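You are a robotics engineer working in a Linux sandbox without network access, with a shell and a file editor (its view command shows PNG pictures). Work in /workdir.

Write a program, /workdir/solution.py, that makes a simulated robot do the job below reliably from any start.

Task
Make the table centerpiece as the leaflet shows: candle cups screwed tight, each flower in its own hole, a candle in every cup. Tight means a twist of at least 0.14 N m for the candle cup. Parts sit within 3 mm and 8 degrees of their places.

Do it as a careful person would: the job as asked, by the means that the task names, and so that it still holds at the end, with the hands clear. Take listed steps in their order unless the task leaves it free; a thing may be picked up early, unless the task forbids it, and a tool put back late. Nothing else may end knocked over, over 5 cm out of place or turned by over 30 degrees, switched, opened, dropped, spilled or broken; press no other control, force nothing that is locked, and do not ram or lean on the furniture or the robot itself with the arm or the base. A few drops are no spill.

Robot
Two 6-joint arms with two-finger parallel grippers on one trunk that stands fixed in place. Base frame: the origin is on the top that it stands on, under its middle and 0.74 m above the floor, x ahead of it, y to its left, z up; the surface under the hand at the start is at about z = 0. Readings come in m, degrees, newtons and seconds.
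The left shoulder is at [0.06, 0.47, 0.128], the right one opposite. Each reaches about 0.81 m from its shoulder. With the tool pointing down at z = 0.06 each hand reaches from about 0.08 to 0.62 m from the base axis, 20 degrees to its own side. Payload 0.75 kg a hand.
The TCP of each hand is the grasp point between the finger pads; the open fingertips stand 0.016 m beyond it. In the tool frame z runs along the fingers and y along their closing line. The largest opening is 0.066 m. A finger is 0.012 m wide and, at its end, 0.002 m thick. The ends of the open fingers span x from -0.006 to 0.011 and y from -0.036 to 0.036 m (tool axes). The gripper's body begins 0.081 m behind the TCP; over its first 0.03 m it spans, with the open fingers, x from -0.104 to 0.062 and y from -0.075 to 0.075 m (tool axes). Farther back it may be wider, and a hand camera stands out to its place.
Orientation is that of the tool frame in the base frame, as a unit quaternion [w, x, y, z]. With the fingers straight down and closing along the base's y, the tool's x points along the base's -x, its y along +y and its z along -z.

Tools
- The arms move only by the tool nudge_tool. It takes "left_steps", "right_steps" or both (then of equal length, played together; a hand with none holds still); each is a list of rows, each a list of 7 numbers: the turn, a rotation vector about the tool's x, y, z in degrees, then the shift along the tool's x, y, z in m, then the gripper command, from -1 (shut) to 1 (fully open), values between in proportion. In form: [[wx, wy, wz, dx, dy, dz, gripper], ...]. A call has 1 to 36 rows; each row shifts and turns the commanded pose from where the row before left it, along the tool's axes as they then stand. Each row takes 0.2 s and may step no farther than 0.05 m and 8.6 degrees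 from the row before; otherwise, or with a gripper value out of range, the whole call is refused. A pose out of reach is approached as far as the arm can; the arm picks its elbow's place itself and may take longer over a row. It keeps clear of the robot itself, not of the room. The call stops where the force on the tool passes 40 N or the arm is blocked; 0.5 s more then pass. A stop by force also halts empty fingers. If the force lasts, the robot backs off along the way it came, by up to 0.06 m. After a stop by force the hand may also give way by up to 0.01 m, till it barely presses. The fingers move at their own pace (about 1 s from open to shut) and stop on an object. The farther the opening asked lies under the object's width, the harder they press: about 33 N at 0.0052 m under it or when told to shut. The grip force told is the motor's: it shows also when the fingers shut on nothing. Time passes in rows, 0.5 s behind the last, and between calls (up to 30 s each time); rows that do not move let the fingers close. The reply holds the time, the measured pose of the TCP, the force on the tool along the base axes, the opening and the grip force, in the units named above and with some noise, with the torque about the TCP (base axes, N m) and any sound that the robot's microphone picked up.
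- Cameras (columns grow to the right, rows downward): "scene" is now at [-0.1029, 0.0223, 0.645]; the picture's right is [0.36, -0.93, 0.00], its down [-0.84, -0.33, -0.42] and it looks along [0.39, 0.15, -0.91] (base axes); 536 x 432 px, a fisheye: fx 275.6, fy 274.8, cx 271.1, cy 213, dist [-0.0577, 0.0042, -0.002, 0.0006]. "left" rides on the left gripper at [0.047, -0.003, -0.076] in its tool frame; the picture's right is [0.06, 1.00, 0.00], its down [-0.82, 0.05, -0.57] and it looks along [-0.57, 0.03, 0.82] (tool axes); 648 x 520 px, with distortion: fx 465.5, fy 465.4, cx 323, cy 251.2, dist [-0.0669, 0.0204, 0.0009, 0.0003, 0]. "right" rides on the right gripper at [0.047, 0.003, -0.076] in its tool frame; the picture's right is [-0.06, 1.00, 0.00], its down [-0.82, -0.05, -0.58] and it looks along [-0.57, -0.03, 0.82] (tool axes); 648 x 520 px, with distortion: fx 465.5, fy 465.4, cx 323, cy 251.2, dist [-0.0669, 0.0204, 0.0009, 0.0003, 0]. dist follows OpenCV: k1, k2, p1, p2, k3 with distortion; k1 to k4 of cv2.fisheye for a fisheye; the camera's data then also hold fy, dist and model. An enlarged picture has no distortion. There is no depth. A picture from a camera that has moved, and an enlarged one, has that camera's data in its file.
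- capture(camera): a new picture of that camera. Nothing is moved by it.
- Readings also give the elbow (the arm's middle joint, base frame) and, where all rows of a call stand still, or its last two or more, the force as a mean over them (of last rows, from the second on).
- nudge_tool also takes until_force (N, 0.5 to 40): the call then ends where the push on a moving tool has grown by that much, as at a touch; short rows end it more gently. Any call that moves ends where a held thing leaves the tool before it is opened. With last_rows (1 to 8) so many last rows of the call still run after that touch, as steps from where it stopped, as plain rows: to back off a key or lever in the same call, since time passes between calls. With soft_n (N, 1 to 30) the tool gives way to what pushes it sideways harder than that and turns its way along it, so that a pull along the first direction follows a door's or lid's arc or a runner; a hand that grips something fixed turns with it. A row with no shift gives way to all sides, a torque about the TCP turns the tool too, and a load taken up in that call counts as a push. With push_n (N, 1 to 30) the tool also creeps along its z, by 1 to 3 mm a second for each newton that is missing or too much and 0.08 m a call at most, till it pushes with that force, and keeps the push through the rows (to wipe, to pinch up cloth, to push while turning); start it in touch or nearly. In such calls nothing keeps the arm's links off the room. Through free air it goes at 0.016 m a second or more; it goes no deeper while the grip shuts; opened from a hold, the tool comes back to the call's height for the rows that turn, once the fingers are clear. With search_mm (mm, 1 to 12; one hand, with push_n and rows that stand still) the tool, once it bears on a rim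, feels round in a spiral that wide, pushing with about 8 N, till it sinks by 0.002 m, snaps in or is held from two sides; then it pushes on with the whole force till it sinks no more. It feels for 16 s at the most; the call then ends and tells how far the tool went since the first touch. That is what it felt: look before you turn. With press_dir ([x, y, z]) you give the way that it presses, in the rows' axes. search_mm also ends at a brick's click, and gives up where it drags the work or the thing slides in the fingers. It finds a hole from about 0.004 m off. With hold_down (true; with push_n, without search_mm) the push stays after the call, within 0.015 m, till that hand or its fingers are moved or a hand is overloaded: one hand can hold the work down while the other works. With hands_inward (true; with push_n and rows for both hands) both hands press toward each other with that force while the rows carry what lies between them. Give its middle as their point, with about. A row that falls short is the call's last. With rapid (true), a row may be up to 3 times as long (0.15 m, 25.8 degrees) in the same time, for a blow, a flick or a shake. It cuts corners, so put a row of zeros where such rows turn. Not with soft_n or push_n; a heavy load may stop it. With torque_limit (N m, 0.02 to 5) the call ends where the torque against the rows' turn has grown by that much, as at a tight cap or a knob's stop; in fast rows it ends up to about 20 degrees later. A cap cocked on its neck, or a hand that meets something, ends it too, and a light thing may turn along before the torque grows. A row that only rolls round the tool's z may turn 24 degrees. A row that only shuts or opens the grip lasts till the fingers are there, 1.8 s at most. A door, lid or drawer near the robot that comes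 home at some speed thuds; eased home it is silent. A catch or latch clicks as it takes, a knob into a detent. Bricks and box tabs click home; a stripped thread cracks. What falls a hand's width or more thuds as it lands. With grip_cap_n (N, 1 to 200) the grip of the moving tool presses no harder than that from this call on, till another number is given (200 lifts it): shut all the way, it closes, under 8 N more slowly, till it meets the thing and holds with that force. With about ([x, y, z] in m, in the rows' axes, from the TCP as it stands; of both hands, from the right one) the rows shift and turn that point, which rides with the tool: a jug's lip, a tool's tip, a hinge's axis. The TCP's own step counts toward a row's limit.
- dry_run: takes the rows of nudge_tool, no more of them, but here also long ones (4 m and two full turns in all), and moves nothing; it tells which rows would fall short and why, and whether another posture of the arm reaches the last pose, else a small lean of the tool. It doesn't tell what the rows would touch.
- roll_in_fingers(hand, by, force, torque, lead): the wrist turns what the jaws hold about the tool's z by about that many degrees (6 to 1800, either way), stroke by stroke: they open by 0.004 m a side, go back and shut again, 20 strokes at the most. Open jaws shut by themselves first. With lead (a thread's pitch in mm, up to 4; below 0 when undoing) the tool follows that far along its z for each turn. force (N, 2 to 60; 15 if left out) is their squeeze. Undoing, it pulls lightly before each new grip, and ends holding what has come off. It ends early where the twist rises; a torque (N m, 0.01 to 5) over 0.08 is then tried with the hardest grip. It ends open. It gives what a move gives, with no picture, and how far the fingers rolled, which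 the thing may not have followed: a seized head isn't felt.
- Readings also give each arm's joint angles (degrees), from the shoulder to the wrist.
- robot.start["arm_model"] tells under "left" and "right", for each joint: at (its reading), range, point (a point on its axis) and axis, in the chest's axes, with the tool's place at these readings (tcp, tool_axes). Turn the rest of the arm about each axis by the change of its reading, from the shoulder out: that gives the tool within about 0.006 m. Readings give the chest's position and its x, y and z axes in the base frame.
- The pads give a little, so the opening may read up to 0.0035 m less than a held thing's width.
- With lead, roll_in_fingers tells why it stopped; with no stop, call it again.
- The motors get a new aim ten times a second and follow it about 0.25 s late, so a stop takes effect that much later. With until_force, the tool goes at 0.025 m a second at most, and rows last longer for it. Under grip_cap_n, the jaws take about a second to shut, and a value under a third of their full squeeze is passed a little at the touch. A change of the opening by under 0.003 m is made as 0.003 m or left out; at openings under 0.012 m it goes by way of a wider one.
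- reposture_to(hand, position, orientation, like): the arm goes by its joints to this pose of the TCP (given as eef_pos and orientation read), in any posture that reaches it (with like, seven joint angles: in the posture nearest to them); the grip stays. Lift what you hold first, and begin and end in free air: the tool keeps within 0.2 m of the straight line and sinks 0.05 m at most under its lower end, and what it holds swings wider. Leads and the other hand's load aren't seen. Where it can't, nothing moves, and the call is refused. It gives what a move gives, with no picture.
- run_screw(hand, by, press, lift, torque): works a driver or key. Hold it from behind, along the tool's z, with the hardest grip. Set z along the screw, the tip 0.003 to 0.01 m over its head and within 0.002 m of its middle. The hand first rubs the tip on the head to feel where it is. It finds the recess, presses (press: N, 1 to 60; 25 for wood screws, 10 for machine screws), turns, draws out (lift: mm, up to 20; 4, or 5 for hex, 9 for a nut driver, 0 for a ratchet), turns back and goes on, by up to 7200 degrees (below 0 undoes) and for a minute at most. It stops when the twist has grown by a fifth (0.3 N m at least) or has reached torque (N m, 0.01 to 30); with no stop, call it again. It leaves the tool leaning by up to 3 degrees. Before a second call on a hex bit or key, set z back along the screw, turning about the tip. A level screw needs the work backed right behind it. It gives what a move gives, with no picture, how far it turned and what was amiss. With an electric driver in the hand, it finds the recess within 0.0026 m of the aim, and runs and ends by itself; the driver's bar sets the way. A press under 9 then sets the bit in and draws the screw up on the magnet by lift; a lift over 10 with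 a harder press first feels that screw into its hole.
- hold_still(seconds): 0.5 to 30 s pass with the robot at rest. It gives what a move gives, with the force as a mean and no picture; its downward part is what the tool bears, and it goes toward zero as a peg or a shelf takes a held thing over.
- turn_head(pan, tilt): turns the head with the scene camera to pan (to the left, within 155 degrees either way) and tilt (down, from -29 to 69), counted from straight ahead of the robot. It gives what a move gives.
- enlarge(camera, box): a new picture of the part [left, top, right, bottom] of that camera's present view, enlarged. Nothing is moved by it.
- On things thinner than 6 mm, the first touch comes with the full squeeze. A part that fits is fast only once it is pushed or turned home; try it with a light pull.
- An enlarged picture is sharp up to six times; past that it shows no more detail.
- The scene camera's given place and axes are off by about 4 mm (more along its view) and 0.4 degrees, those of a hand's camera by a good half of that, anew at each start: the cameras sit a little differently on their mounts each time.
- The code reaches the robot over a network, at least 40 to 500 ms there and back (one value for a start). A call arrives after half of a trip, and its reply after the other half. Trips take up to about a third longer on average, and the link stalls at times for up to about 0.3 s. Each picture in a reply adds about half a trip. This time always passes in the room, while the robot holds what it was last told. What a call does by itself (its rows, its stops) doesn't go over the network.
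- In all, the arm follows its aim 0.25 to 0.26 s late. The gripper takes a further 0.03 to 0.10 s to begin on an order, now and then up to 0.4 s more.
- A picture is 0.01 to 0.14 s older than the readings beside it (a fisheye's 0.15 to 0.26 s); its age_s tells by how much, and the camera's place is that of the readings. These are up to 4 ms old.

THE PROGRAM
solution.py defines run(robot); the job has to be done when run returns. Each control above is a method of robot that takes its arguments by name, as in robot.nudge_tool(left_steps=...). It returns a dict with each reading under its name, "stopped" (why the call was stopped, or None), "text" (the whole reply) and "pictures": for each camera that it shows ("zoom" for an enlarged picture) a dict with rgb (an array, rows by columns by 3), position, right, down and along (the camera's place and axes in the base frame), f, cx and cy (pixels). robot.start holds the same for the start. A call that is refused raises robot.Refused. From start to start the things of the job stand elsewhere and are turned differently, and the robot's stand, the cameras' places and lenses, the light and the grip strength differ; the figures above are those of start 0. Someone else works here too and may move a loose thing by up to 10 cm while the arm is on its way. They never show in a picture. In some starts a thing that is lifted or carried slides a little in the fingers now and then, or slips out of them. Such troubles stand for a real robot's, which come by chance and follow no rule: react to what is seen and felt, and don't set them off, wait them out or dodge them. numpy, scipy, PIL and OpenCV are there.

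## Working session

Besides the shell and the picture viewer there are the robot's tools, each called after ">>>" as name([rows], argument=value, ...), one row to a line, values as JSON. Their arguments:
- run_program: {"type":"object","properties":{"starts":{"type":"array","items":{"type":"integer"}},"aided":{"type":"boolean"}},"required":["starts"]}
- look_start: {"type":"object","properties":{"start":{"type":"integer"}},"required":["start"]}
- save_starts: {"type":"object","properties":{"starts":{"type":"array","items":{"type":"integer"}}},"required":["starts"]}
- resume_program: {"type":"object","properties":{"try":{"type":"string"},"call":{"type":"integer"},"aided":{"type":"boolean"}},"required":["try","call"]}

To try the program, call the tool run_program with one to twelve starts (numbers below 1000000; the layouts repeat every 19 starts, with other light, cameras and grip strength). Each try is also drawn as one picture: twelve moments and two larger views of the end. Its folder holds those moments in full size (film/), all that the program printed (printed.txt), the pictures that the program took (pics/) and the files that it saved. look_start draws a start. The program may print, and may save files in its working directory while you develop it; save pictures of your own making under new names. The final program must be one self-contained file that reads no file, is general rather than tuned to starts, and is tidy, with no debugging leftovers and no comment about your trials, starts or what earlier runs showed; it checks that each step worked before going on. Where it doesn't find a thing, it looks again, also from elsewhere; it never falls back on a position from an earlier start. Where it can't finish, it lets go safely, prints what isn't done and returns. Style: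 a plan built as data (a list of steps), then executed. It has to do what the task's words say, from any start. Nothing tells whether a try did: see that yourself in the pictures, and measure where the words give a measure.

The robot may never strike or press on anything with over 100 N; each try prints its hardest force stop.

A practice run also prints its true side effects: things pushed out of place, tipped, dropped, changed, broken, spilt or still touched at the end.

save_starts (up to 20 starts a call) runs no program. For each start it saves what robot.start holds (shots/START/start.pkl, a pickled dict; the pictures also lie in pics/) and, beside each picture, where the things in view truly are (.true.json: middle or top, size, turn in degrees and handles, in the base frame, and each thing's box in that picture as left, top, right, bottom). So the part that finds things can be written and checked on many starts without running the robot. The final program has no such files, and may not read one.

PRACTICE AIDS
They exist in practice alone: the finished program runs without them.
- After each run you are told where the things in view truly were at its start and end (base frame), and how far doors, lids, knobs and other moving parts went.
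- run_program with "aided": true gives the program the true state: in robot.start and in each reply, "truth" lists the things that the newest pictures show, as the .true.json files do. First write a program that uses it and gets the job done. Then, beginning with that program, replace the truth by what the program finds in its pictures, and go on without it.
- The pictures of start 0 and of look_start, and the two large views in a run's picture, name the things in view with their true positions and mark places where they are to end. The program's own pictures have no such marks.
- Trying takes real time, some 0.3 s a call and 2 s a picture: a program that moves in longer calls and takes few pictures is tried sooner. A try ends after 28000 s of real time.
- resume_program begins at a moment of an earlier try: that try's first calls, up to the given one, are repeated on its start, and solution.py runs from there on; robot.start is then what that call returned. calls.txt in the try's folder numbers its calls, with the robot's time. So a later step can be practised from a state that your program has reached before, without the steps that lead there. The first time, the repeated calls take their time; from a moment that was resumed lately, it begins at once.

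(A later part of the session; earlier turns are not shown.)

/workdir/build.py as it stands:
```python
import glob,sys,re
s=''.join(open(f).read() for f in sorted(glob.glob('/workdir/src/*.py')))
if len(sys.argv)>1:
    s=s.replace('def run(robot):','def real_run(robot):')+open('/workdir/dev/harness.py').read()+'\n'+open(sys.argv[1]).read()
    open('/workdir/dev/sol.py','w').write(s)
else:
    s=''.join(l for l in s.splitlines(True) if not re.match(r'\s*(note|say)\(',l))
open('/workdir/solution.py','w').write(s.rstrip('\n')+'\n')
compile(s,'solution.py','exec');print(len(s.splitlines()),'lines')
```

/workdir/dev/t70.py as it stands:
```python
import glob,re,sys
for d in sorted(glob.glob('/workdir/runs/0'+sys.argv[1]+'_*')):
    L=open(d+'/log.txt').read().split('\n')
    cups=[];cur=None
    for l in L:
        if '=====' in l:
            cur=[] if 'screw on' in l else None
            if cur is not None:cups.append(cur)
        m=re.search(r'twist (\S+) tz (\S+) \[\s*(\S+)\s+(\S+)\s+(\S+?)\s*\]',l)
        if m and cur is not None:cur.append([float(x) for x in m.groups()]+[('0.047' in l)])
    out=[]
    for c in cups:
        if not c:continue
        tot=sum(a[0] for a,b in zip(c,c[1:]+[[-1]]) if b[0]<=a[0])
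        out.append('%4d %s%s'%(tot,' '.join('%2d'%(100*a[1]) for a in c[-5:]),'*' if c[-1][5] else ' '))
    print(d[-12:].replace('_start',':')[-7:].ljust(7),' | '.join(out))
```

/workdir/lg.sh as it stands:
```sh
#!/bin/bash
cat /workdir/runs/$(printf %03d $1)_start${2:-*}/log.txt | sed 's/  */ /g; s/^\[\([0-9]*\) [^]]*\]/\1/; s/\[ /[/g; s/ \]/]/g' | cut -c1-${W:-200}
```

>>> run_program(starts=[203,46,42], aided=true)

```text
start 203: the program ran to its end; ended at 811 s after 411 calls; force stops 0; side effects: none; picture: runs/046_start203/film.png
truly, at the start (base frame, m): moss planter middle [0.36, -0.023, 0.028], turned -3.0 degrees; rose pick middle [0.168, 0.333, 0.013], turned -167.0 degrees; marigold pick middle [0.413, -0.459, 0.019], turned 62.0 degrees; hydrangea pick middle [0.323, 0.155, 0.02], turned 63.0 degrees; marigold pick middle [0.424, 0.147, 0.019], turned 81.0 degrees; rose pick middle [0.275, -0.448, 0.012], turned -65.0 degrees; rose pick middle [0.438, 0.381, 0.013], turned -51.0 degrees; hydrangea pick middle [0.432, -0.29, 0.02], turned 65.0 degrees; marigold pick middle [0.196, 0.124, 0.019], turned 164.0 degrees; hydrangea pick middle [0.188, -0.335, 0.02], turned -1.0 degrees; rose pick middle [0.101, -0.261, 0.013], turned 56.0 degrees; taper candle middle [0.504, 0.233, 0.071], turned -87.0 degrees; taper candle middle [0.507, 0.174, 0.071], turned -87.0 degrees; taper candle middle [0.511, 0.114, 0.071], turned -87.0 degrees; candle cup middle [0.514, -0.278, 0.02], turned 97.0 degrees; candle cup middle [0.494, -0.378, 0.02], turned -98.0 degrees
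truly, at the end (base frame, m): moss planter middle [0.359, -0.023, 0.028], turned -3.0 degrees; rose pick middle [0.168, 0.333, 0.013], turned -167.0 degrees; marigold pick middle [0.413, -0.459, 0.019], turned 62.0 degrees; hydrangea pick middle [0.323, 0.155, 0.02], turned 63.0 degrees; marigold pick middle [0.424, 0.147, 0.019], turned 81.0 degrees; rose pick middle [0.275, -0.448, 0.012], turned -65.0 degrees; rose pick middle [0.438, 0.381, 0.013], turned -51.0 degrees; hydrangea pick middle [0.432, -0.29, 0.02], turned 65.0 degrees; marigold pick middle [0.196, 0.124, 0.019], turned 164.0 degrees; hydrangea pick middle [0.188, -0.335, 0.02], turned -1.0 degrees; rose pick middle [0.101, -0.261, 0.013], turned 56.0 degrees; taper candle middle [0.504, 0.233, 0.071], turned -87.0 degrees; taper candle middle [0.507, 0.174, 0.071], turned -87.0 degrees; taper candle middle [0.511, 0.114, 0.071], turned -87.0 degrees; candle cup middle [0.359, -0.023, 0.066], turned -116.0 degrees; candle cup middle [0.461, -0.028, 0.066], turned 19.0 degrees
[]

start 46: the program ran to its end; ended at 543 s after 320 calls; force stops 0; side effects: none; picture: runs/046_start46/film.png
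truly, at the start (base frame, m): moss planter middle [0.403, -0.016, 0.028], turned -103.0 degrees; rose pick middle [0.165, 0.122, 0.013], turned -72.0 degrees; marigold pick middle [0.201, -0.119, 0.019], turned -145.0 degrees; hydrangea pick middle [0.528, 0.333, 0.02], turned 31.0 degrees; marigold pick middle [0.362, 0.432, 0.019], turned -92.0 degrees; rose pick middle [0.183, -0.024, 0.013], turned -76.0 degrees; rose pick middle [0.272, 0.437, 0.013], turned 159.0 degrees; hydrangea pick middle [0.269, -0.539, 0.02], turned 86.0 degrees; marigold pick middle [0.151, 0.293, 0.019], turned -170.0 degrees; hydrangea pick middle [0.086, -0.316, 0.02], turned -172.0 degrees; rose pick middle [0.158, -0.218, 0.013], turned 160.0 degrees; taper candle middle [0.403, 0.349, 0.071], turned -84.0 degrees; taper candle middle [0.41, 0.289, 0.071], turned -84.0 degrees; taper candle middle [0.417, 0.23, 0.071], turned -84.0 degrees; candle cup middle [0.427, -0.282, 0.02], turned -75.0 degrees; candle cup middle [0.5, -0.414, 0.02], turned -13.0 degrees
truly, at the end (base frame, m): moss planter middle [0.402, -0.015, 0.028], turned -103.0 degrees; rose pick middle [0.165, 0.122, 0.013], turned -72.0 degrees; marigold pick middle [0.201, -0.119, 0.019], turned -145.0 degrees; hydrangea pick middle [0.528, 0.333, 0.02], turned 31.0 degrees; marigold pick middle [0.362, 0.432, 0.019], turned -92.0 degrees; rose pick middle [0.183, -0.024, 0.013], turned -76.0 degrees; rose pick middle [0.272, 0.437, 0.013], turned 159.0 degrees; hydrangea pick middle [0.269, -0.539, 0.02], turned 86.0 degrees; marigold pick middle [0.151, 0.293, 0.019], turned -170.0 degrees; hydrangea pick middle [0.086, -0.316, 0.02], turned -172.0 degrees; rose pick middle [0.158, -0.218, 0.013], turned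 160.0 degrees; taper candle middle [0.403, 0.349, 0.071], turned -84.0 degrees; taper candle middle [0.41, 0.289, 0.071], turned -84.0 degrees; taper candle middle [0.417, 0.23, 0.071], turned -84.0 degrees; candle cup middle [0.383, -0.289, 0.019], turned -98.0 degrees; candle cup middle [0.425, 0.084, 0.066], turned -165.0 degrees
Setback: stopped in row 4 (right hand): the held thing left the tool; the commanded pose is now the measured one
Setback: the candle cup did not go in
Setback: the candle cup has been moved
 say
    if _ST["set"]>MAXSET:raise SystemExit
                         ^^^^^^^^^^^^^^^^
SystemExit

start 42: the program ran to its end; ended at 953 s after 445 calls; force stops 0; side effects: none; picture: runs/046_start42/film.png
truly, at the start (base frame, m): moss planter middle [0.41, -0.033, 0.028], turned 93.0 degrees; rose pick middle [0.151, 0.247, 0.013], turned -101.0 degrees; marigold pick middle [0.395, -0.372, 0.019], turned 166.0 degrees; hydrangea pick middle [0.119, 0.16, 0.02], turned -72.0 degrees; marigold pick middle [0.223, 0.065, 0.019], turned -71.0 degrees; rose pick middle [0.174, -0.322, 0.013], turned 171.0 degrees; rose pick middle [0.349, 0.451, 0.013], turned 67.0 degrees; hydrangea pick middle [0.17, -0.13, 0.02], turned -50.0 degrees; marigold pick middle [0.253, 0.445, 0.019], turned -171.0 degrees; hydrangea pick middle [0.525, -0.31, 0.02], turned 122.0 degrees; rose pick middle [0.484, -0.516, 0.013], turned 32.0 degrees; taper candle middle [0.406, 0.308, 0.071], turned -89.0 degrees; taper candle middle [0.408, 0.248, 0.071], turned -89.0 degrees; taper candle middle [0.409, 0.188, 0.071], turned -89.0 degrees; candle cup middle [0.203, -0.01, 0.02], turned 164.0 degrees; candle cup middle [0.435, -0.272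, 0.02], turned 114.0 degrees
truly, at the end (base frame, m): moss planter middle [0.411, -0.034, 0.028], turned 93.0 degrees; rose pick middle [0.151, 0.247, 0.013], turned -101.0 degrees; marigold pick middle [0.395, -0.372, 0.019], turned 166.0 degrees; hydrangea pick middle [0.119, 0.16, 0.02], turned -72.0 degrees; marigold pick middle [0.223, 0.065, 0.019], turned -71.0 degrees; rose pick middle [0.174, -0.322, 0.013], turned 171.0 degrees; rose pick middle [0.349, 0.451, 0.013], turned 67.0 degrees; hydrangea pick middle [0.17, -0.13, 0.02], turned -50.0 degrees; marigold pick middle [0.253, 0.445, 0.019], turned -171.0 degrees; hydrangea pick middle [0.525, -0.31, 0.02], turned 122.0 degrees; rose pick middle [0.484, -0.516, 0.013], turned 32.0 degrees; taper candle middle [0.406, 0.308, 0.071], turned -89.0 degrees; taper candle middle [0.408, 0.248, 0.071], turned -89.0 degrees; taper candle middle [0.409, 0.188, 0.071], turned -89.0 degrees; candle cup middle [0.405, 0.068, 0.066], turned -25.0 degrees; candle cup middle [0.416, -0.135, 0.066], turned -93.0 degrees
[]
```

```bash
cd /workdir; W=170 ./lg.sh 46 46 | grep -v "twist\|stroke" | tail -62 | head -56; python3 dev/t70.py 46
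```

```text
178 put down candle cup [0.267 -0.001 0.019] tilt 0
198 pick candle cup [0.271 -0.001 0.021] tilt 0 q 0.98 left 0.031 0 cost 1.33 open 0.046 TRUTH d[0.7 0.9 -0.] tilt 0/0.0
201 hover 1.0 0.98 [-0.084 -0.358 -0.561]
206 shut left candle cup 0.031 0 w 0.0282 off [0.52 -0.514 -0.203]
208 measure left 1 q 0.87 True moved [-0. 1.3 0.2] ang -1 w 0.0282 TRUTH d[0.2 1.7 -0.4] tilt 0/0.2
210 planter moved 0.7
211 measure left 1 q 0.64 True moved [-0. -0. 0.1] ang -1 w 0.0282 TRUTH d[0.4 -0.1 0.2] tilt 0/0.2
220 enter [0. 0.] [0.8 0.1 6.1] [4. -6.5 1.2]
221 STOPPED row 10 (left hand): the torque grew by the amount asked
233 down [-0.7 -1.2 2.6] [7.21 -8.18 -7.76] 0.0282
242 sits stud 1 2 q 0.98 [-0.4 -0.1 2.4] TRUTH d[1.3 -0.1 -0.6] tilt 0/0.2
242 tighten left 0 300
246 planter moved 0.4
253 shut left candle cup 0.031 0 w 0.0284 off [0.392 0.786 0.427]
265 shut left candle cup 0.031 0 w 0.0294 off [0.192 0.542 -0.976]
276 shut left candle cup 0.031 0 w 0.0296 off [-0.38 -0.325 1.277]
289 STOPPED row 3 (left hand): the torque grew by the amount asked
304 sits stud 1 2 q 0.99 [-0.3 0.1 -0.2] TRUTH d[0.8 0.6 -0.2] tilt 0/0.2
304 ===== screw on candle cup stud 2
317 pick candle cup [0.406 -0.48 0.02] tilt 0 q 1.0 right 0.031 15 cost 2.06 open 0.046 TRUTH d[23.5 -190.5 -0.1] tilt 103/0.0
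320 hover 0.0 1.0 [0. 0. 0.]
320 Traceback (most recent call last):
 File "solution.py", line 2198, in insist
 if action(*arguments):
 ~~~~~~^^^^^^^^^^^^
 File "solution.py", line 2172, in screw_on
 if not self.fit(seat, 0.007):
 ~~~~~~~~^^^^^^^^^^^^^
 File "solution.py", line 2167, in fit
 if self.advance(seat):
 ~~~~~~~~~~~~^^^^^^
 File "solution.py", line 1974, in advance
 return self.fetch(seat)
 ~~~~~~~~~~^^^^^^
 File "solution.py", line 1964, in fetch
 self.pick_up(arm, thing, grip, pose, opening)
 ~~~~~~~~~~~~^^^^^^^^^^^^^^^^^^^^^^^^^^^^^^^^^
 File "solution.py", line 1697, in pick_up
 raise Setback("the " + thing.shape.name + " has been moved")
<run_path>.Setback: the candle cup has been moved

During handling of the above exception, another exception occurred:

Traceback (most recent call last):
 File "solution.py", line 2316, in run
 main(_Spy(robot))
 ~~~~^^^^^^^^^^^^^
 File "solution.py", line 2331, in main
 b.build(plan)
 ~~~~~~~^^^^^^
 File "solution.py", line 2226, in build
 seat.done = self.insist(actions[action], seat)
 ~~~~~~~~~~~^^^^^^^^^^^^^^^^^^^^^^^
 File "solution.py", line 2202, in insist
 say("SETBACK", setback if isinstance(setback, Setback) else traceback.format_exc())
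 ~~~^^^^^^^^^^^^^^^^^^^^^^^^^^^^^^^^^^^^^^^^^^^^^^^^^^^^^^^^^^^^^^^^^^^^^^^^^^^^^^^^
046:203 1117 24 22 26 30 28  | 1096 26 30 27 28 32  | 1095 -15 17 22 31 30 
/046:42 1129 25 27 24 26 45  | 1056  8  4  8 -4 48  | 1078  3 -11 24 26 41 
/046:46 1124  5 -25 27 28 36 
```

View /workdir/runs/046_start46/film.png

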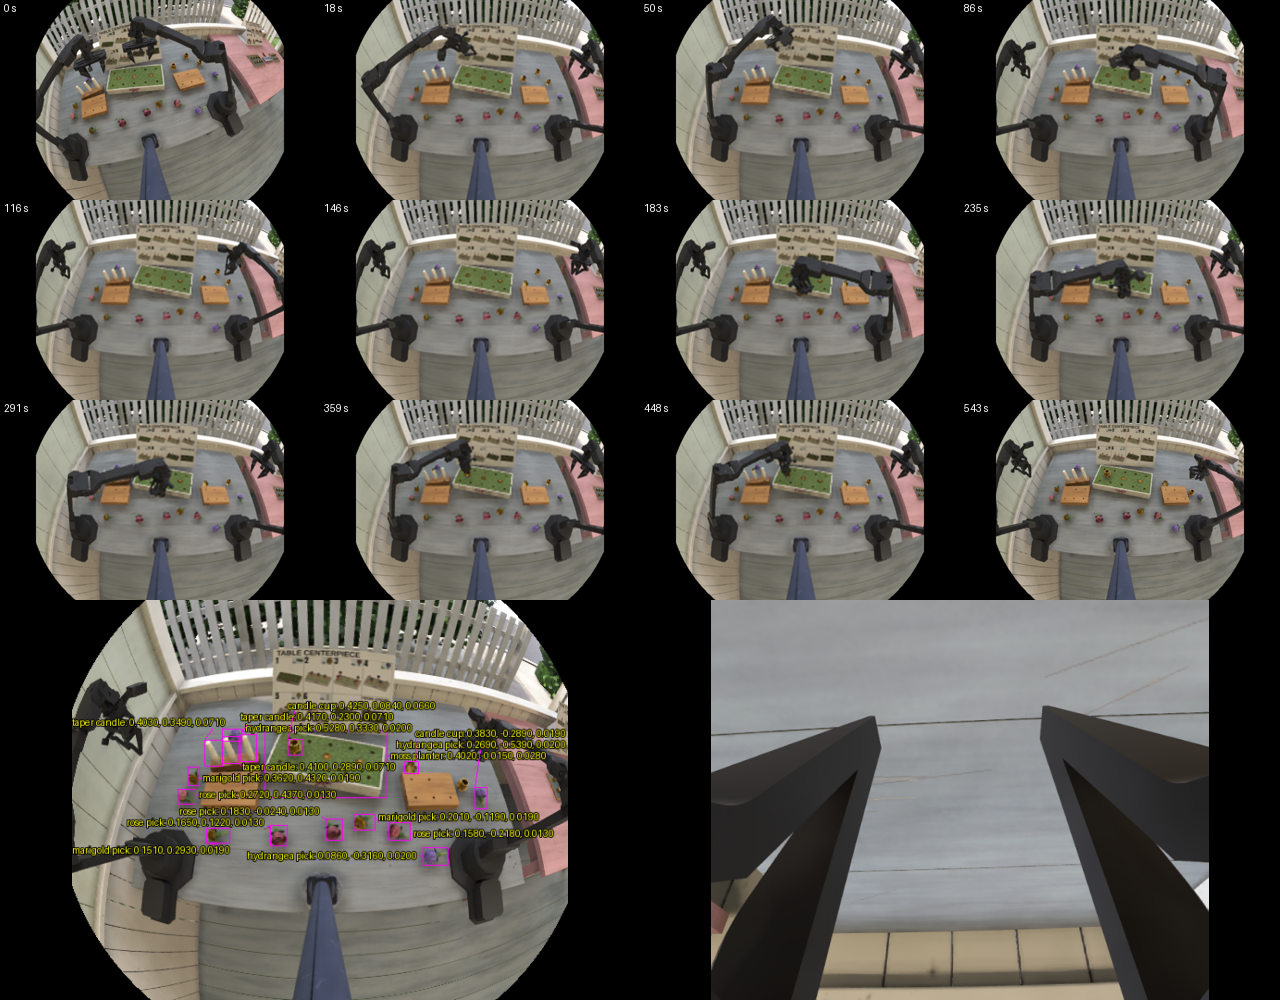

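```bash
cd /workdir; python3 build.py && python3 dev/lint.py && cp solution.py dev/final_v2.py; grep -nE "say\(|note\(|truth|open\(|pickle" solution.py
```

```text
2211 lines
once: []
attr never read: set()
long []
```

>>> run_program(starts=[212,213,214,215,216,217,218,219,220,221,222,223])

```text
start 212: the program ran to its end; ended at 2122 s after 1254 calls; force stops 0; side effects: none; picture: runs/047_start212/film.png
truly, at the start (base frame, m): moss planter middle [0.368, 0.131, 0.028], turned 82.0 degrees; rose pick middle [0.157, 0.284, 0.013], turned -18.0 degrees; marigold pick middle [0.128, -0.042, 0.019], turned -164.0 degrees; hydrangea pick middle [0.562, 0.462, 0.02], turned -28.0 degrees; marigold pick middle [0.049, 0.262, 0.019], turned 161.0 degrees; rose pick middle [0.19, 0.047, 0.013], turned -57.0 degrees; rose pick middle [0.197, 0.569, 0.03], turned -11.0 degrees; hydrangea pick middle [0.092, -0.142, 0.02], turned -111.0 degrees; marigold pick middle [0.45, 0.383, 0.019], turned 122.0 degrees; hydrangea pick middle [0.342, -0.354, 0.02], turned -115.0 degrees; rose pick middle [0.081, -0.29, 0.013], turned -31.0 degrees; taper candle middle [0.353, 0.507, 0.071], turned -84.0 degrees; taper candle middle [0.359, 0.448, 0.071], turned -84.0 degrees; taper candle middle [0.366, 0.388, 0.071], turned -84.0 degrees; candle cup middle [0.178, 0.143, 0.02], turned 68.0 degrees; candle cup middle [0.363, -0.189, 0.02], turned -99.0 degrees
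truly, at the end (base frame, m): moss planter middle [0.368, 0.132, 0.028], turned 83.0 degrees; rose pick middle [0.435, 0.26, 0.056], turned 70.0 degrees; marigold pick middle [0.418, 0.125, 0.055], turned -116.0 degrees; hydrangea pick middle [0.408, 0.057, 0.059], turned -43.0 degrees; marigold pick middle [0.309, 0.07, 0.055], turned 73.0 degrees; rose pick middle [0.301, 0.003, 0.056], turned -27.0 degrees; rose pick middle [0.4, -0.01, 0.056], turned -17.0 degrees; hydrangea pick middle [0.426, 0.193, 0.059], turned -126.0 degrees; marigold pick middle [0.328, 0.206, 0.055], turned -174.0 degrees; hydrangea pick middle [0.318, 0.138, 0.059], turned -142.0 degrees; rose pick middle [0.336, 0.273, 0.056], turned -129.0 degrees; taper candle middle [0.382, 0.233, 0.126], turned -126.0 degrees; taper candle middle [0.355, 0.03, 0.126], turned -129.0 degrees; taper candle middle [0.368, 0.132, 0.126], turned -126.0 degrees; candle cup middle [0.381, 0.233, 0.066], turned -104.0 degrees; candle cup middle [0.368, 0.132, 0.066], turned -2.0 degrees

start 213: the program ran to its end; ended at 1912 s after 1297 calls; force stops 0; side effects: none; picture: runs/047_start213/film.png
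truly, at the start (base frame, m): moss planter middle [0.41, -0.033, 0.028], turned 93.0 degrees; rose pick middle [0.151, 0.247, 0.013], turned -101.0 degrees; marigold pick middle [0.395, -0.372, 0.019], turned 166.0 degrees; hydrangea pick middle [0.119, 0.16, 0.02], turned -72.0 degrees; marigold pick middle [0.223, 0.065, 0.019], turned -71.0 degrees; rose pick middle [0.174, -0.322, 0.013], turned 171.0 degrees; rose pick middle [0.349, 0.451, 0.013], turned 67.0 degrees; hydrangea pick middle [0.17, -0.13, 0.02], turned -50.0 degrees; marigold pick middle [0.253, 0.445, 0.019], turned -171.0 degrees; hydrangea pick middle [0.525, -0.31, 0.02], turned 122.0 degrees; rose pick middle [0.484, -0.516, 0.013], turned 32.0 degrees; taper candle middle [0.406, 0.308, 0.071], turned -89.0 degrees; taper candle middle [0.408, 0.248, 0.071], turned -89.0 degrees; taper candle middle [0.409, 0.188, 0.071], turned -89.0 degrees; candle cup middle [0.203, -0.01, 0.02], turned 164.0 degrees; candle cup middle [0.435, -0.272, 0.02], turned 114.0 degrees
truly, at the end (base frame, m): moss planter middle [0.409, -0.033, 0.028], turned 93.0 degrees; rose pick middle [0.467, -0.166, 0.056], turned -38.0 degrees; marigold pick middle [0.355, 0.032, 0.055], turned -162.0 degrees; hydrangea pick middle [0.463, -0.098, 0.059], turned -57.0 degrees; marigold pick middle [0.459, -0.03, 0.055], turned -55.0 degrees; rose pick middle [0.352, 0.1, 0.056], turned 79.0 degrees; rose pick middle [0.367, -0.172, 0.056], turned -44.0 degrees; hydrangea pick middle [0.455, 0.037, 0.059], turned -132.0 degrees; marigold pick middle [0.363, -0.104, 0.055], turned 94.0 degrees; hydrangea pick middle [0.36, -0.036, 0.059], turned 4.0 degrees; rose pick middle [0.452, 0.105, 0.056], turned -124.0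 degrees; taper candle middle [0.409, -0.034, 0.126], turned 4.0 degrees; taper candle middle [0.403, 0.069, 0.126], turned -104.0 degrees; taper candle middle [0.416, -0.135, 0.126], turned -164.0 degrees; candle cup middle [0.403, 0.069, 0.066], turned -35.0 degrees; candle cup middle [0.415, -0.135, 0.066], turned -93.0 degrees

start 214: the program ran to its end; ended at 2141 s after 1437 calls; force stops 0; side effects: none; picture: runs/047_start214/film.png
truly, at the start (base frame, m): moss planter middle [0.353, 0.031, 0.028], turned -89.0 degrees; rose pick middle [0.524, 0.277, 0.013], turned -147.0 degrees; marigold pick middle [0.208, -0.12, 0.019], turned 159.0 degrees; hydrangea pick middle [0.497, 0.148, 0.02], turned 86.0 degrees; marigold pick middle [0.352, 0.281, 0.018], turned 15.0 degrees; rose pick middle [0.223, -0.223, 0.013], turned -13.0 degrees; rose pick middle [0.15, 0.069, 0.013], turned -7.0 degrees; hydrangea pick middle [0.559, -0.208, 0.02], turned -111.0 degrees; marigold pick middle [0.347, 0.5, 0.019], turned -47.0 degrees; hydrangea pick middle [0.549, -0.315, 0.02], turned 24.0 degrees; rose pick middle [0.454, -0.218, 0.013], turned -166.0 degrees; taper candle middle [0.41, 0.408, 0.071], turned -90.0 degrees; taper candle middle [0.41, 0.348, 0.071], turned -90.0 degrees; taper candle middle [0.411, 0.288, 0.071], turned -90.0 degrees; candle cup middle [0.123, -0.329, 0.02], turned -6.0 degrees; candle cup middle [0.139, -0.201, 0.02], turned -3.0 degrees
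truly, at the end (base frame, m): moss planter middle [0.353, 0.032, 0.028], turned -89.0 degrees; rose pick middle [0.3, 0.168, 0.056], turned -163.0 degrees; marigold pick middle [0.404, -0.035, 0.055], turned -146.0 degrees; hydrangea pick middle [0.304, -0.036, 0.059], turned -20.0 degrees; marigold pick middle [0.401, 0.101, 0.055], turned -12.0 degrees; rose pick middle [0.306, -0.105, 0.056], turned 49.0 degrees; rose pick middle [0.405, -0.103, 0.056], turned -42.0 degrees; hydrangea pick middle [0.403, 0.034, 0.059], turned -118.0 degrees; marigold pick middle [0.303, 0.032, 0.055], turned 61.0 degrees; hydrangea pick middle [0.302, 0.1, 0.059], turned -150.0 degrees; rose pick middle [0.4, 0.17, 0.056], turned -132.0 degrees; taper candle middle [0.351, 0.134, 0.126], turned -119.0 degrees; taper candle middle [0.353, 0.032, 0.126], turned -136.0 degrees; taper candle middle [0.355, -0.07, 0.126], turned -42.0 degrees; candle cup middle [0.355, -0.07, 0.066], turned 116.0 degrees; candle cup middle [0.351, 0.134, 0.066], turned 103.0 degrees
Setback: the candle cup did not go in

start 215: the program ran to its end; ended at 2041 s after 1280 calls; force stops 0; side effects: none; picture: runs/047_start215/film.png
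truly, at the start (base frame, m): moss planter middle [0.367, 0.068, 0.028], turned -91.0 degrees; rose pick middle [0.496, 0.317, 0.013], turned 27.0 degrees; marigold pick middle [0.388, -0.362, 0.019], turned -43.0 degrees; hydrangea pick middle [0.223, 0.124, 0.02], turned 68.0 degrees; marigold pick middle [0.593, 0.439, 0.019], turned -29.0 degrees; rose pick middle [0.197, -0.206, 0.013], turned -134.0 degrees; rose pick middle [0.194, 0.381, 0.013], turned 8.0 degrees; hydrangea pick middle [0.267, -0.24, 0.044], turned 150.0 degrees; marigold pick middle [0.122, 0.147, 0.019], turned -37.0 degrees; hydrangea pick middle [0.134, -0.335, 0.02], turned 32.0 degrees; rose pick middle [0.182, -0.037, 0.013], turned -31.0 degrees; taper candle middle [0.427, 0.468, 0.071], turned -90.0 degrees; taper candle middle [0.427, 0.408, 0.071], turned -90.0 degrees; taper candle middle [0.427, 0.348, 0.071], turned -90.0 degrees; candle cup middle [0.419, -0.17, 0.02], turned 3.0 degrees; candle cup middle [0.562, -0.23, 0.02], turned -53.0 degrees
truly, at the end (base frame, m): moss planter middle [0.367, 0.069, 0.028], turned -92.0 degrees; rose pick middle [0.421, 0.203, 0.056], turned -139.0 degrees; marigold pick middle [0.419, 0.135, 0.055], turned -38.0 degrees; hydrangea pick middle [0.417, 0.068, 0.059], turned -133.0 degrees; marigold pick middle [0.317, 0.07, 0.055], turned -29.0 degrees; rose pick middle [0.313, -0.065, 0.056], turned 31.0 degrees; rose pick middle [0.321, 0.207, 0.056], turned 52.0 degrees; hydrangea pick middle [0.315, 0.002, 0.059], turned 99.0 degrees; marigold pick middle [0.415, -0.001, 0.055], turned -42.0 degrees; hydrangea pick middle [0.319, 0.139, 0.059], turned 131.0 degrees; rose pick middle [0.413, -0.069, 0.056], turned 116.0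 degrees; taper candle middle [0.367, 0.069, 0.126], turned -138.0 degrees; taper candle middle [0.37, 0.171, 0.126], turned -122.0 degrees; taper candle middle [0.364, -0.033, 0.126], turned 132.0 degrees; candle cup middle [0.37, 0.171, 0.066], turned -35.0 degrees; candle cup middle [0.364, -0.033, 0.066], turned 23.0 degrees
Setback: the candle cup did not go in
Setback: the candle cup has been moved
Setback: the hydrangea did not go in

start 216: the program ran to its end; ended at 2004 s after 1351 calls; force stops 0; side effects: none; picture: runs/047_start216/film.png
truly, at the start (base frame, m): moss planter middle [0.348, -0.028, 0.028], turned -2.0 degrees; rose pick middle [0.296, 0.518, 0.013], turned -168.0 degrees; marigold pick middle [0.461, -0.231, 0.019], turned -85.0 degrees; hydrangea pick middle [0.408, 0.109, 0.02], turned -100.0 degrees; marigold pick middle [0.266, 0.17, 0.019], turned 40.0 degrees; rose pick middle [0.077, -0.079, 0.013], turned 107.0 degrees; rose pick middle [0.144, 0.19, 0.013], turned 82.0 degrees; hydrangea pick middle [0.195, -0.189, 0.019], turned 61.0 degrees; marigold pick middle [0.521, 0.281, 0.019], turned 20.0 degrees; hydrangea pick middle [0.139, -0.303, 0.02], turned 142.0 degrees; rose pick middle [0.334, -0.487, 0.034], turned 131.0 degrees; taper candle middle [0.447, 0.408, 0.071], turned -93.0 degrees; taper candle middle [0.445, 0.348, 0.071], turned -93.0 degrees; taper candle middle [0.442, 0.288, 0.071], turned -93.0 degrees; candle cup middle [0.42, -0.365, 0.02], turned -164.0 degrees; candle cup middle [0.582, -0.379, 0.02], turned 172.0 degrees
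truly, at the end (base frame, m): moss planter middle [0.347, -0.029, 0.028], turned -2.0 degrees; rose pick middle [0.21, -0.074, 0.056], turned -15.0 degrees; marigold pick middle [0.281, 0.024, 0.055], turned -153.0 degrees; hydrangea pick middle [0.413, -0.081, 0.059], turned -46.0 degrees; marigold pick middle [0.345, -0.078, 0.055], turned -15.0 degrees; rose pick middle [0.213, 0.026, 0.056], turned -47.0 degrees; rose pick middle [0.481, -0.084, 0.056], turned -43.0 degrees; hydrangea pick middle [0.278, -0.076, 0.059], turned 163.0 degrees; marigold pick middle [0.417, 0.019, 0.055], turned -47.0 degrees; hydrangea pick middle [0.349, 0.021, 0.059], turned -138.0 degrees; rose pick middle [0.485, 0.016, 0.056], turned 119.0 degrees; taper candle middle [0.245, -0.025, 0.126], turned -154.0 degrees; taper candle middle [0.348, -0.028, 0.126], turned -47.0 degrees; taper candle middle [0.449, -0.033, 0.126], turned -3.0 degrees; candle cup middle [0.347, -0.029, 0.066], turned 14.0 degrees; candle cup middle [0.245, -0.025, 0.066], turned -25.0 degrees
Setback: the candle cup has been moved
Setback: the rose did not go in
Setback: the rose did not go in

start 217: the program ran to its end; ended at 1922 s after 1379 calls; force stops 0; side effects: none; picture: runs/047_start217/film.png
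truly, at the start (base frame, m): moss planter middle [0.403, -0.016, 0.028], turned -103.0 degrees; rose pick middle [0.165, 0.122, 0.013], turned -72.0 degrees; marigold pick middle [0.201, -0.119, 0.019], turned -145.0 degrees; hydrangea pick middle [0.528, 0.333, 0.02], turned 31.0 degrees; marigold pick middle [0.362, 0.432, 0.019], turned -92.0 degrees; rose pick middle [0.183, -0.024, 0.013], turned -76.0 degrees; rose pick middle [0.272, 0.437, 0.013], turned 159.0 degrees; hydrangea pick middle [0.269, -0.539, 0.02], turned 86.0 degrees; marigold pick middle [0.151, 0.293, 0.019], turned -170.0 degrees; hydrangea pick middle [0.086, -0.316, 0.02], turned -172.0 degrees; rose pick middle [0.158, -0.218, 0.013], turned 160.0 degrees; taper candle middle [0.403, 0.349, 0.071], turned -84.0 degrees; taper candle middle [0.41, 0.289, 0.071], turned -84.0 degrees; taper candle middle [0.417, 0.23, 0.071], turned -84.0 degrees; candle cup middle [0.427, -0.282, 0.02], turned -75.0 degrees; candle cup middle [0.5, -0.414, 0.02], turned -13.0 degrees
truly, at the end (base frame, m): moss planter middle [0.403, -0.016, 0.028], turned -103.0 degrees; rose pick middle [0.324, -0.137, 0.056], turned -58.0 degrees; marigold pick middle [0.467, 0.039, 0.055], turned -116.0 degrees; hydrangea pick middle [0.452, -0.027, 0.059], turned -77.0 degrees; marigold pick middle [0.354, -0.005, 0.055], turned 16.0 degrees; rose pick middle [0.482, 0.106, 0.056], turned -120.0 degrees; rose pick middle [0.385, 0.128, 0.056], turned 43.0 degrees; hydrangea pick middle [0.369, 0.062, 0.059], turned -150.0 degrees; marigold pick middle [0.436, -0.094, 0.055], turned 46.0 degrees; hydrangea pick middle [0.339, -0.071, 0.059], turned -162.0 degrees; rose pick middle [0.421, -0.16, 0.056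], turned 155.0 degrees; taper candle middle [0.38, -0.115, 0.126], turned -15.0 degrees; taper candle middle [0.426, 0.083, 0.126], turned -103.0 degrees; taper candle middle [0.403, -0.016, 0.126], turned -178.0 degrees; candle cup middle [0.426, 0.083, 0.066], turned -104.0 degrees; candle cup middle [0.403, -0.016, 0.066], turned -47.0 degrees
Setback: the candle cup did not go in
Setback: the candle cup did not go in
Setback: the rose did not go in

start 218: the program ran to its end; ended at 2690 s after 1447 calls; force stops 0; side effects: none; picture: runs/047_start218/film.png
truly, at the start (base frame, m): moss planter middle [0.18, 0.033, 0.028], turned -87.0 degrees; rose pick middle [0.459, 0.235, 0.013], turned 138.0 degrees; marigold pick middle [0.423, 0.061, 0.019], turned 122.0 degrees; hydrangea pick middle [0.482, 0.362, 0.02], turned 63.0 degrees; marigold pick middle [0.414, 0.148, 0.019], turned 147.0 degrees; rose pick middle [0.098, -0.309, 0.013], turned 179.0 degrees; rose pick middle [0.233, 0.513, 0.013], turned 176.0 degrees; hydrangea pick middle [0.37, -0.414, 0.02], turned 165.0 degrees; marigold pick middle [0.329, 0.112, 0.019], turned -105.0 degrees; hydrangea pick middle [0.445, -0.285, 0.02], turned 79.0 degrees; rose pick middle [0.116, -0.201, 0.013], turned 108.0 degrees; taper candle middle [0.367, 0.376, 0.071], turned -95.0 degrees; taper candle middle [0.362, 0.316, 0.071], turned -95.0 degrees; taper candle middle [0.357, 0.256, 0.071], turned -95.0 degrees; candle cup middle [0.343, -0.037, 0.02], turned 106.0 degrees; candle cup middle [0.488, -0.204, 0.02], turned 130.0 degrees
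truly, at the end (base frame, m): moss planter middle [0.181, 0.032, 0.028], turned -87.0 degrees; rose pick middle [0.223, 0.17, 0.056], turned 77.0 degrees; marigold pick middle [0.226, 0.103, 0.055], turned 48.0 degrees; hydrangea pick middle [0.23, 0.035, 0.059], turned -26.0 degrees; marigold pick middle [0.234, -0.033, 0.055], turned -120.0 degrees; rose pick middle [0.138, -0.107, 0.056], turned 107.0 degrees; rose pick middle [0.239, -0.101, 0.056], turned 76.0 degrees; hydrangea pick middle [0.127, 0.097, 0.059], turned -162.0 degrees; marigold pick middle [0.131, 0.029, 0.055], turned 64.0 degrees; hydrangea pick middle [0.135, -0.039, 0.059], turned 153.0 degrees; rose pick middle [0.123, 0.165, 0.056], turned -79.0 degrees; taper candle middle [0.187, -0.07, 0.126], turned -43.0 degrees; taper candle middle [0.174, 0.134, 0.126], turned -148.0 degrees; taper candle middle [0.181, 0.032, 0.126], turned -132.0 degrees; candle cup middle [0.174, 0.134, 0.066], turned 149.0 degrees; candle cup middle [0.187, -0.07, 0.066], turned -76.0 degrees
Setback: the candle cup is not where it seemed to be
Setback: the candle cup did not go in
Setback: the rose did not go in
Setback: the rose did not go in
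Setback: the hydrangea has been moved
Setback: the marigold did not go in

start 219: the program ran to its end; ended at 2478 s after 1413 calls; force stops 0; side effects: none; picture: runs/047_start219/film.png
truly, at the start (base frame, m): moss planter middle [0.301, 0.058, 0.028], turned 4.0 degrees; rose pick middle [0.451, 0.565, 0.013], turned 104.0 degrees; marigold pick middle [0.189, -0.12, 0.019], turned -144.0 degrees; hydrangea pick middle [0.133, 0.271, 0.02], turned -131.0 degrees; marigold pick middle [0.231, 0.217, 0.019], turned 95.0 degrees; rose pick middle [0.213, -0.416, 0.013], turned 48.0 degrees; rose pick middle [0.302, 0.563, 0.013], turned -55.0 degrees; hydrangea pick middle [0.314, -0.11, 0.02], turned 95.0 degrees; marigold pick middle [0.556, 0.253, 0.019], turned -71.0 degrees; rose pick middle [0.074, -0.126, 0.013], turned 166.0 degrees; taper candle middle [0.425, 0.428, 0.071], turned -89.0 degrees; taper candle middle [0.425, 0.368, 0.071], turned -89.0 degrees; taper candle middle [0.426, 0.308, 0.071], turned -89.0 degrees; candle cup middle [0.42, -0.152, 0.02], turned -36.0 degrees; candle cup middle [0.494, -0.312, 0.02], turned -107.0 degrees; candle cup middle [0.115, -0.327, 0.02], turned 130.0 degrees
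truly, at the end (base frame, m): moss planter middle [0.3, 0.06, 0.028], turned 5.0 degrees; rose pick middle [0.431, 0.121, 0.056], turned 92.0 degrees; marigold pick middle [0.363, 0.115, 0.055], turned 51.0 degrees; hydrangea pick middle [0.372, 0.016, 0.059], turned -38.0 degrees; marigold pick middle [0.304, 0.01, 0.055], turned -98.0 degrees; rose pick middle [0.44, 0.022, 0.056], turned 143.0 degrees; rose pick middle [0.16, 0.098, 0.056], turned 4.0 degrees; hydrangea pick middle [0.237, 0.004, 0.059], turned -144.0 degrees; marigold pick middle [0.228, 0.104, 0.055], turned 0.0 degrees; hydrangea pick middle [0.295, 0.11, 0.059], turned -146.0 degrees; rose pick middle [0.169, -0.002, 0.056], turned 63.0 degrees; taper candle middle [0.402, 0.068, 0.126], turned -132.0 degrees; taper candle middle [0.299, 0.06, 0.126], turned -146.0 degrees; taper candle middle [0.198, 0.051, 0.126], turned -129.0 degrees; candle cup middle [0.3, 0.06, 0.066], turned 58.0 degrees; candle cup middle [0.401, 0.068, 0.066], turned -69.0 degrees
Setback: stopped in row 5 (right hand): the held thing left the tool; the commanded pose is now the measured one
Setback: the candle cup has been moved
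Setback: stopped in row 9 (right hand): the held thing left the tool; the commanded pose is now the measured one
Setback: the marigold did not go in
Setback: the marigold did not go in

start 220: the program ran to its end; ended at 2157 s after 1395 calls; force stops 0; side effects: none; picture: runs/047_start220/film.png
truly, at the start (base frame, m): moss planter middle [0.247, 0.117, 0.028], turned -176.0 degrees; rose pick middle [0.116, 0.345, 0.013], turned 102.0 degrees; marigold pick middle [0.293, -0.073, 0.019], turned 42.0 degrees; hydrangea pick middle [0.498, 0.13, 0.02], turned -60.0 degrees; marigold pick middle [0.285, 0.476, 0.029], turned 63.0 degrees; rose pick middle [0.456, -0.431, 0.013], turned -77.0 degrees; rose pick middle [0.444, 0.552, 0.013], turned -125.0 degrees; hydrangea pick middle [0.129, -0.108, 0.02], turned -52.0 degrees; marigold pick middle [0.52, 0.411, 0.019], turned 88.0 degrees; hydrangea pick middle [0.314, -0.475, 0.02], turned -158.0 degrees; rose pick middle [0.492, -0.031, 0.013], turned -98.0 degrees; taper candle middle [0.426, 0.445, 0.071], turned -82.0 degrees; taper candle middle [0.434, 0.385, 0.071], turned -82.0 degrees; taper candle middle [0.442, 0.326, 0.071], turned -82.0 degrees; candle cup middle [0.495, -0.148, 0.02], turned -133.0 degrees; candle cup middle [0.101, -0.267, 0.02], turned 16.0 degrees
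truly, at the end (base frame, m): moss planter middle [0.247, 0.118, 0.028], turned -176.0 degrees; rose pick middle [0.386, 0.077, 0.056], turned 129.0 degrees; marigold pick middle [0.319, 0.073, 0.055], turned -161.0 degrees; hydrangea pick middle [0.25, 0.068, 0.059], turned -39.0 degrees; marigold pick middle [0.183, 0.064, 0.055], turned 110.0 degrees; rose pick middle [0.108, 0.16, 0.056], turned -165.0 degrees; rose pick middle [0.114, 0.06, 0.056], turned 138.0 degrees; hydrangea pick middle [0.176, 0.164, 0.059], turned -155.0 degrees; marigold pick middle [0.244, 0.168, 0.055], turned -23.0 degrees; hydrangea pick middle [0.312, 0.173, 0.059], turned -160.0 degrees; rose pick middle [0.38, 0.178, 0.056], turned 153.0 degrees; taper candle middle [0.349, 0.125, 0.126], turned -132.0 degrees; taper candle middle [0.247, 0.118, 0.126], turned -133.0 degrees; taper candle middle [0.145, 0.112, 0.126], turned -148.0 degrees; candle cup middle [0.349, 0.125, 0.066], turned -53.0 degrees; candle cup middle [0.145, 0.112, 0.066], turned 3.0 degrees
Setback: stopped in row 9 (right hand): the held thing left the tool; the commanded pose is now the measured one
Setback: the candle cup did not go in

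start 221: the program ran to its end; ended at 1805 s after 1203 calls; force stops 0; side effects: none; picture: runs/047_start221/film.png
truly, at the start (base frame, m): moss planter middle [0.346, -0.011, 0.028], turned -93.0 degrees; rose pick middle [0.519, 0.073, 0.013], turned -83.0 degrees; marigold pick middle [0.409, -0.285, 0.019], turned -172.0 degrees; hydrangea pick middle [0.303, 0.467, 0.02], turned -21.0 degrees; marigold pick middle [0.51, -0.016, 0.019], turned -48.0 degrees; rose pick middle [0.497, -0.208, 0.013], turned 47.0 degrees; rose pick middle [0.537, 0.365, 0.013], turned -170.0 degrees; hydrangea pick middle [0.439, -0.37, 0.02], turned 89.0 degrees; marigold pick middle [0.538, 0.226, 0.019], turned -175.0 degrees; hydrangea pick middle [0.255, -0.483, 0.02], turned -49.0 degrees; rose pick middle [0.103, -0.098, 0.013], turned -89.0 degrees; taper candle middle [0.446, 0.331, 0.071], turned -105.0 degrees; taper candle middle [0.43, 0.273, 0.071], turned -105.0 degrees; taper candle middle [0.414, 0.215, 0.071], turned -105.0 degrees; candle cup middle [0.415, -0.529, 0.02], turned -19.0 degrees; candle cup middle [0.151, -0.342, 0.02], turned 73.0 degrees
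truly, at the end (base frame, m): moss planter middle [0.346, -0.01, 0.028], turned -93.0 degrees; rose pick middle [0.29, -0.144, 0.056], turned 28.0 degrees; marigold pick middle [0.295, -0.008, 0.055], turned -35.0 degrees; hydrangea pick middle [0.396, -0.013, 0.059], turned -59.0 degrees; marigold pick middle [0.393, -0.08, 0.055], turned 38.0 degrees; rose pick middle [0.302, 0.128, 0.056], turned -153.0 degrees; rose pick middle [0.389, -0.148, 0.056], turned -54.0 degrees; hydrangea pick middle [0.299, 0.06, 0.059], turned -168.0 degrees; marigold pick middle [0.398, 0.055, 0.055], turned 88.0 degrees; hydrangea pick middle [0.293, -0.076, 0.059], turned -150.0 degrees; rose pick middle [0.402, 0.124, 0.056], turned -124.0 degrees; taper candle middle [0.346, -0.01, 0.126], turned -1.0 degrees; taper candle middle [0.35, 0.092, 0.126], turned -125.0 degrees; taper candle middle [0.341, -0.112, 0.126], turned 147.0 degrees; candle cup middle [0.341, -0.112, 0.066], turned -168.0 degrees; candle cup middle [0.346, -0.01, 0.066], turned -157.0 degrees

start 222: the program ran to its end; ended at 1931 s after 1302 calls; force stops 0; side effects: none; picture: runs/047_start222/film.png
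truly, at the start (base frame, m): moss planter middle [0.36, -0.023, 0.028], turned -3.0 degrees; rose pick middle [0.168, 0.333, 0.013], turned -167.0 degrees; marigold pick middle [0.413, -0.459, 0.019], turned 62.0 degrees; hydrangea pick middle [0.323, 0.155, 0.02], turned 63.0 degrees; marigold pick middle [0.424, 0.147, 0.019], turned 81.0 degrees; rose pick middle [0.275, -0.448, 0.012], turned -65.0 degrees; rose pick middle [0.438, 0.381, 0.013], turned -51.0 degrees; hydrangea pick middle [0.432, -0.29, 0.02], turned 65.0 degrees; marigold pick middle [0.196, 0.124, 0.019], turned 164.0 degrees; hydrangea pick middle [0.188, -0.335, 0.02], turned -1.0 degrees; rose pick middle [0.101, -0.261, 0.013], turned 56.0 degrees; taper candle middle [0.504, 0.233, 0.071], turned -87.0 degrees; taper candle middle [0.507, 0.174, 0.071], turned -87.0 degrees; taper candle middle [0.511, 0.114, 0.071], turned -87.0 degrees; candle cup middle [0.514, -0.278, 0.02], turned 97.0 degrees; candle cup middle [0.494, -0.378, 0.02], turned -98.0 degrees
truly, at the end (base frame, m): moss planter middle [0.36, -0.022, 0.028], turned -3.0 degrees; rose pick middle [0.227, 0.035, 0.056], turned 72.0 degrees; marigold pick middle [0.357, -0.072, 0.055], turned -168.0 degrees; hydrangea pick middle [0.425, -0.076, 0.059], turned -46.0 degrees; marigold pick middle [0.431, 0.024, 0.055], turned 175.0 degrees; rose pick middle [0.222, -0.064, 0.056], turned -3.0 degrees; rose pick middle [0.493, -0.08, 0.056], turned -46.0 degrees; hydrangea pick middle [0.289, -0.068, 0.059], turned -173.0 degrees; marigold pick middle [0.295, 0.032, 0.055], turned -21.0 degrees; hydrangea pick middle [0.362, 0.028, 0.059], turned -139.0 degrees; rose pick middle [0.498, 0.02, 0.056], turned -141.0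 degrees; taper candle middle [0.36, -0.022, 0.126], turned 176.0 degrees; taper candle middle [0.258, -0.016, 0.126], turned -110.0 degrees; taper candle middle [0.462, -0.027, 0.126], turned -61.0 degrees; candle cup middle [0.258, -0.016, 0.066], turned -101.0 degrees; candle cup middle [0.36, -0.022, 0.066], turned -96.0 degrees

start 223: the program ran to its end; ended at 2125 s after 1289 calls; force stops 0; side effects: none; picture: runs/047_start223/film.png
truly, at the start (base frame, m): moss planter middle [0.346, 0.039, 0.028], turned -93.0 degrees; rose pick middle [0.188, -0.054, 0.013], turned -149.0 degrees; marigold pick middle [0.569, -0.38, 0.019], turned -67.0 degrees; hydrangea pick middle [0.62, 0.294, 0.02], turned 128.0 degrees; marigold pick middle [0.249, 0.426, 0.04], turned 134.0 degrees; rose pick middle [0.503, -0.049, 0.013], turned 1.0 degrees; rose pick middle [0.052, 0.195, 0.013], turned 105.0 degrees; hydrangea pick middle [0.066, -0.244, 0.02], turned -89.0 degrees; marigold pick middle [0.198, 0.032, 0.019], turned 93.0 degrees; hydrangea pick middle [0.252, -0.182, 0.019], turned -70.0 degrees; rose pick middle [0.487, -0.268, 0.013], turned -68.0 degrees; taper candle middle [0.419, 0.402, 0.071], turned -91.0 degrees; taper candle middle [0.418, 0.342, 0.071], turned -91.0 degrees; taper candle middle [0.417, 0.282, 0.071], turned -91.0 degrees; candle cup middle [0.282, -0.446, 0.02], turned -108.0 degrees; candle cup middle [0.475, -0.46, 0.02], turned 156.0 degrees
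truly, at the end (base frame, m): moss planter middle [0.348, 0.042, 0.028], turned -94.0 degrees; rose pick middle [0.406, 0.175, 0.056], turned -136.0 degrees; marigold pick middle [0.298, 0.045, 0.055], turned -155.0 degrees; hydrangea pick middle [0.293, -0.022, 0.059], turned -172.0 degrees; marigold pick middle [0.402, 0.107, 0.055], turned -149.0 degrees; rose pick middle [0.39, -0.097, 0.056], turned 133.0 degrees; rose pick middle [0.306, 0.181, 0.056], turned 90.0 degrees; hydrangea pick middle [0.302, 0.112, 0.059], turned -139.0 degrees; marigold pick middle [0.393, -0.029, 0.055], turned -37.0 degrees; hydrangea pick middle [0.398, 0.039, 0.059], turned -19.0 degrees; rose pick middle [0.29, -0.091, 0.056], turned -3.0 degrees; taper candle middle [0.348, 0.042, 0.126], turned -138.0 degrees; taper candle middle [0.342, -0.06, 0.126], turned -79.0 degrees; taper candle middle [0.354, 0.144, 0.126], turned -109.0 degrees; candle cup middle [0.354, 0.144, 0.066], turned 19.0 degrees; candle cup middle [0.348, 0.042, 0.066], turned -117.0 degrees
Setback: the candle cup has been moved
Setback: stopped in row 9 (left hand): the held thing left the tool; the commanded pose is now the measured one
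```

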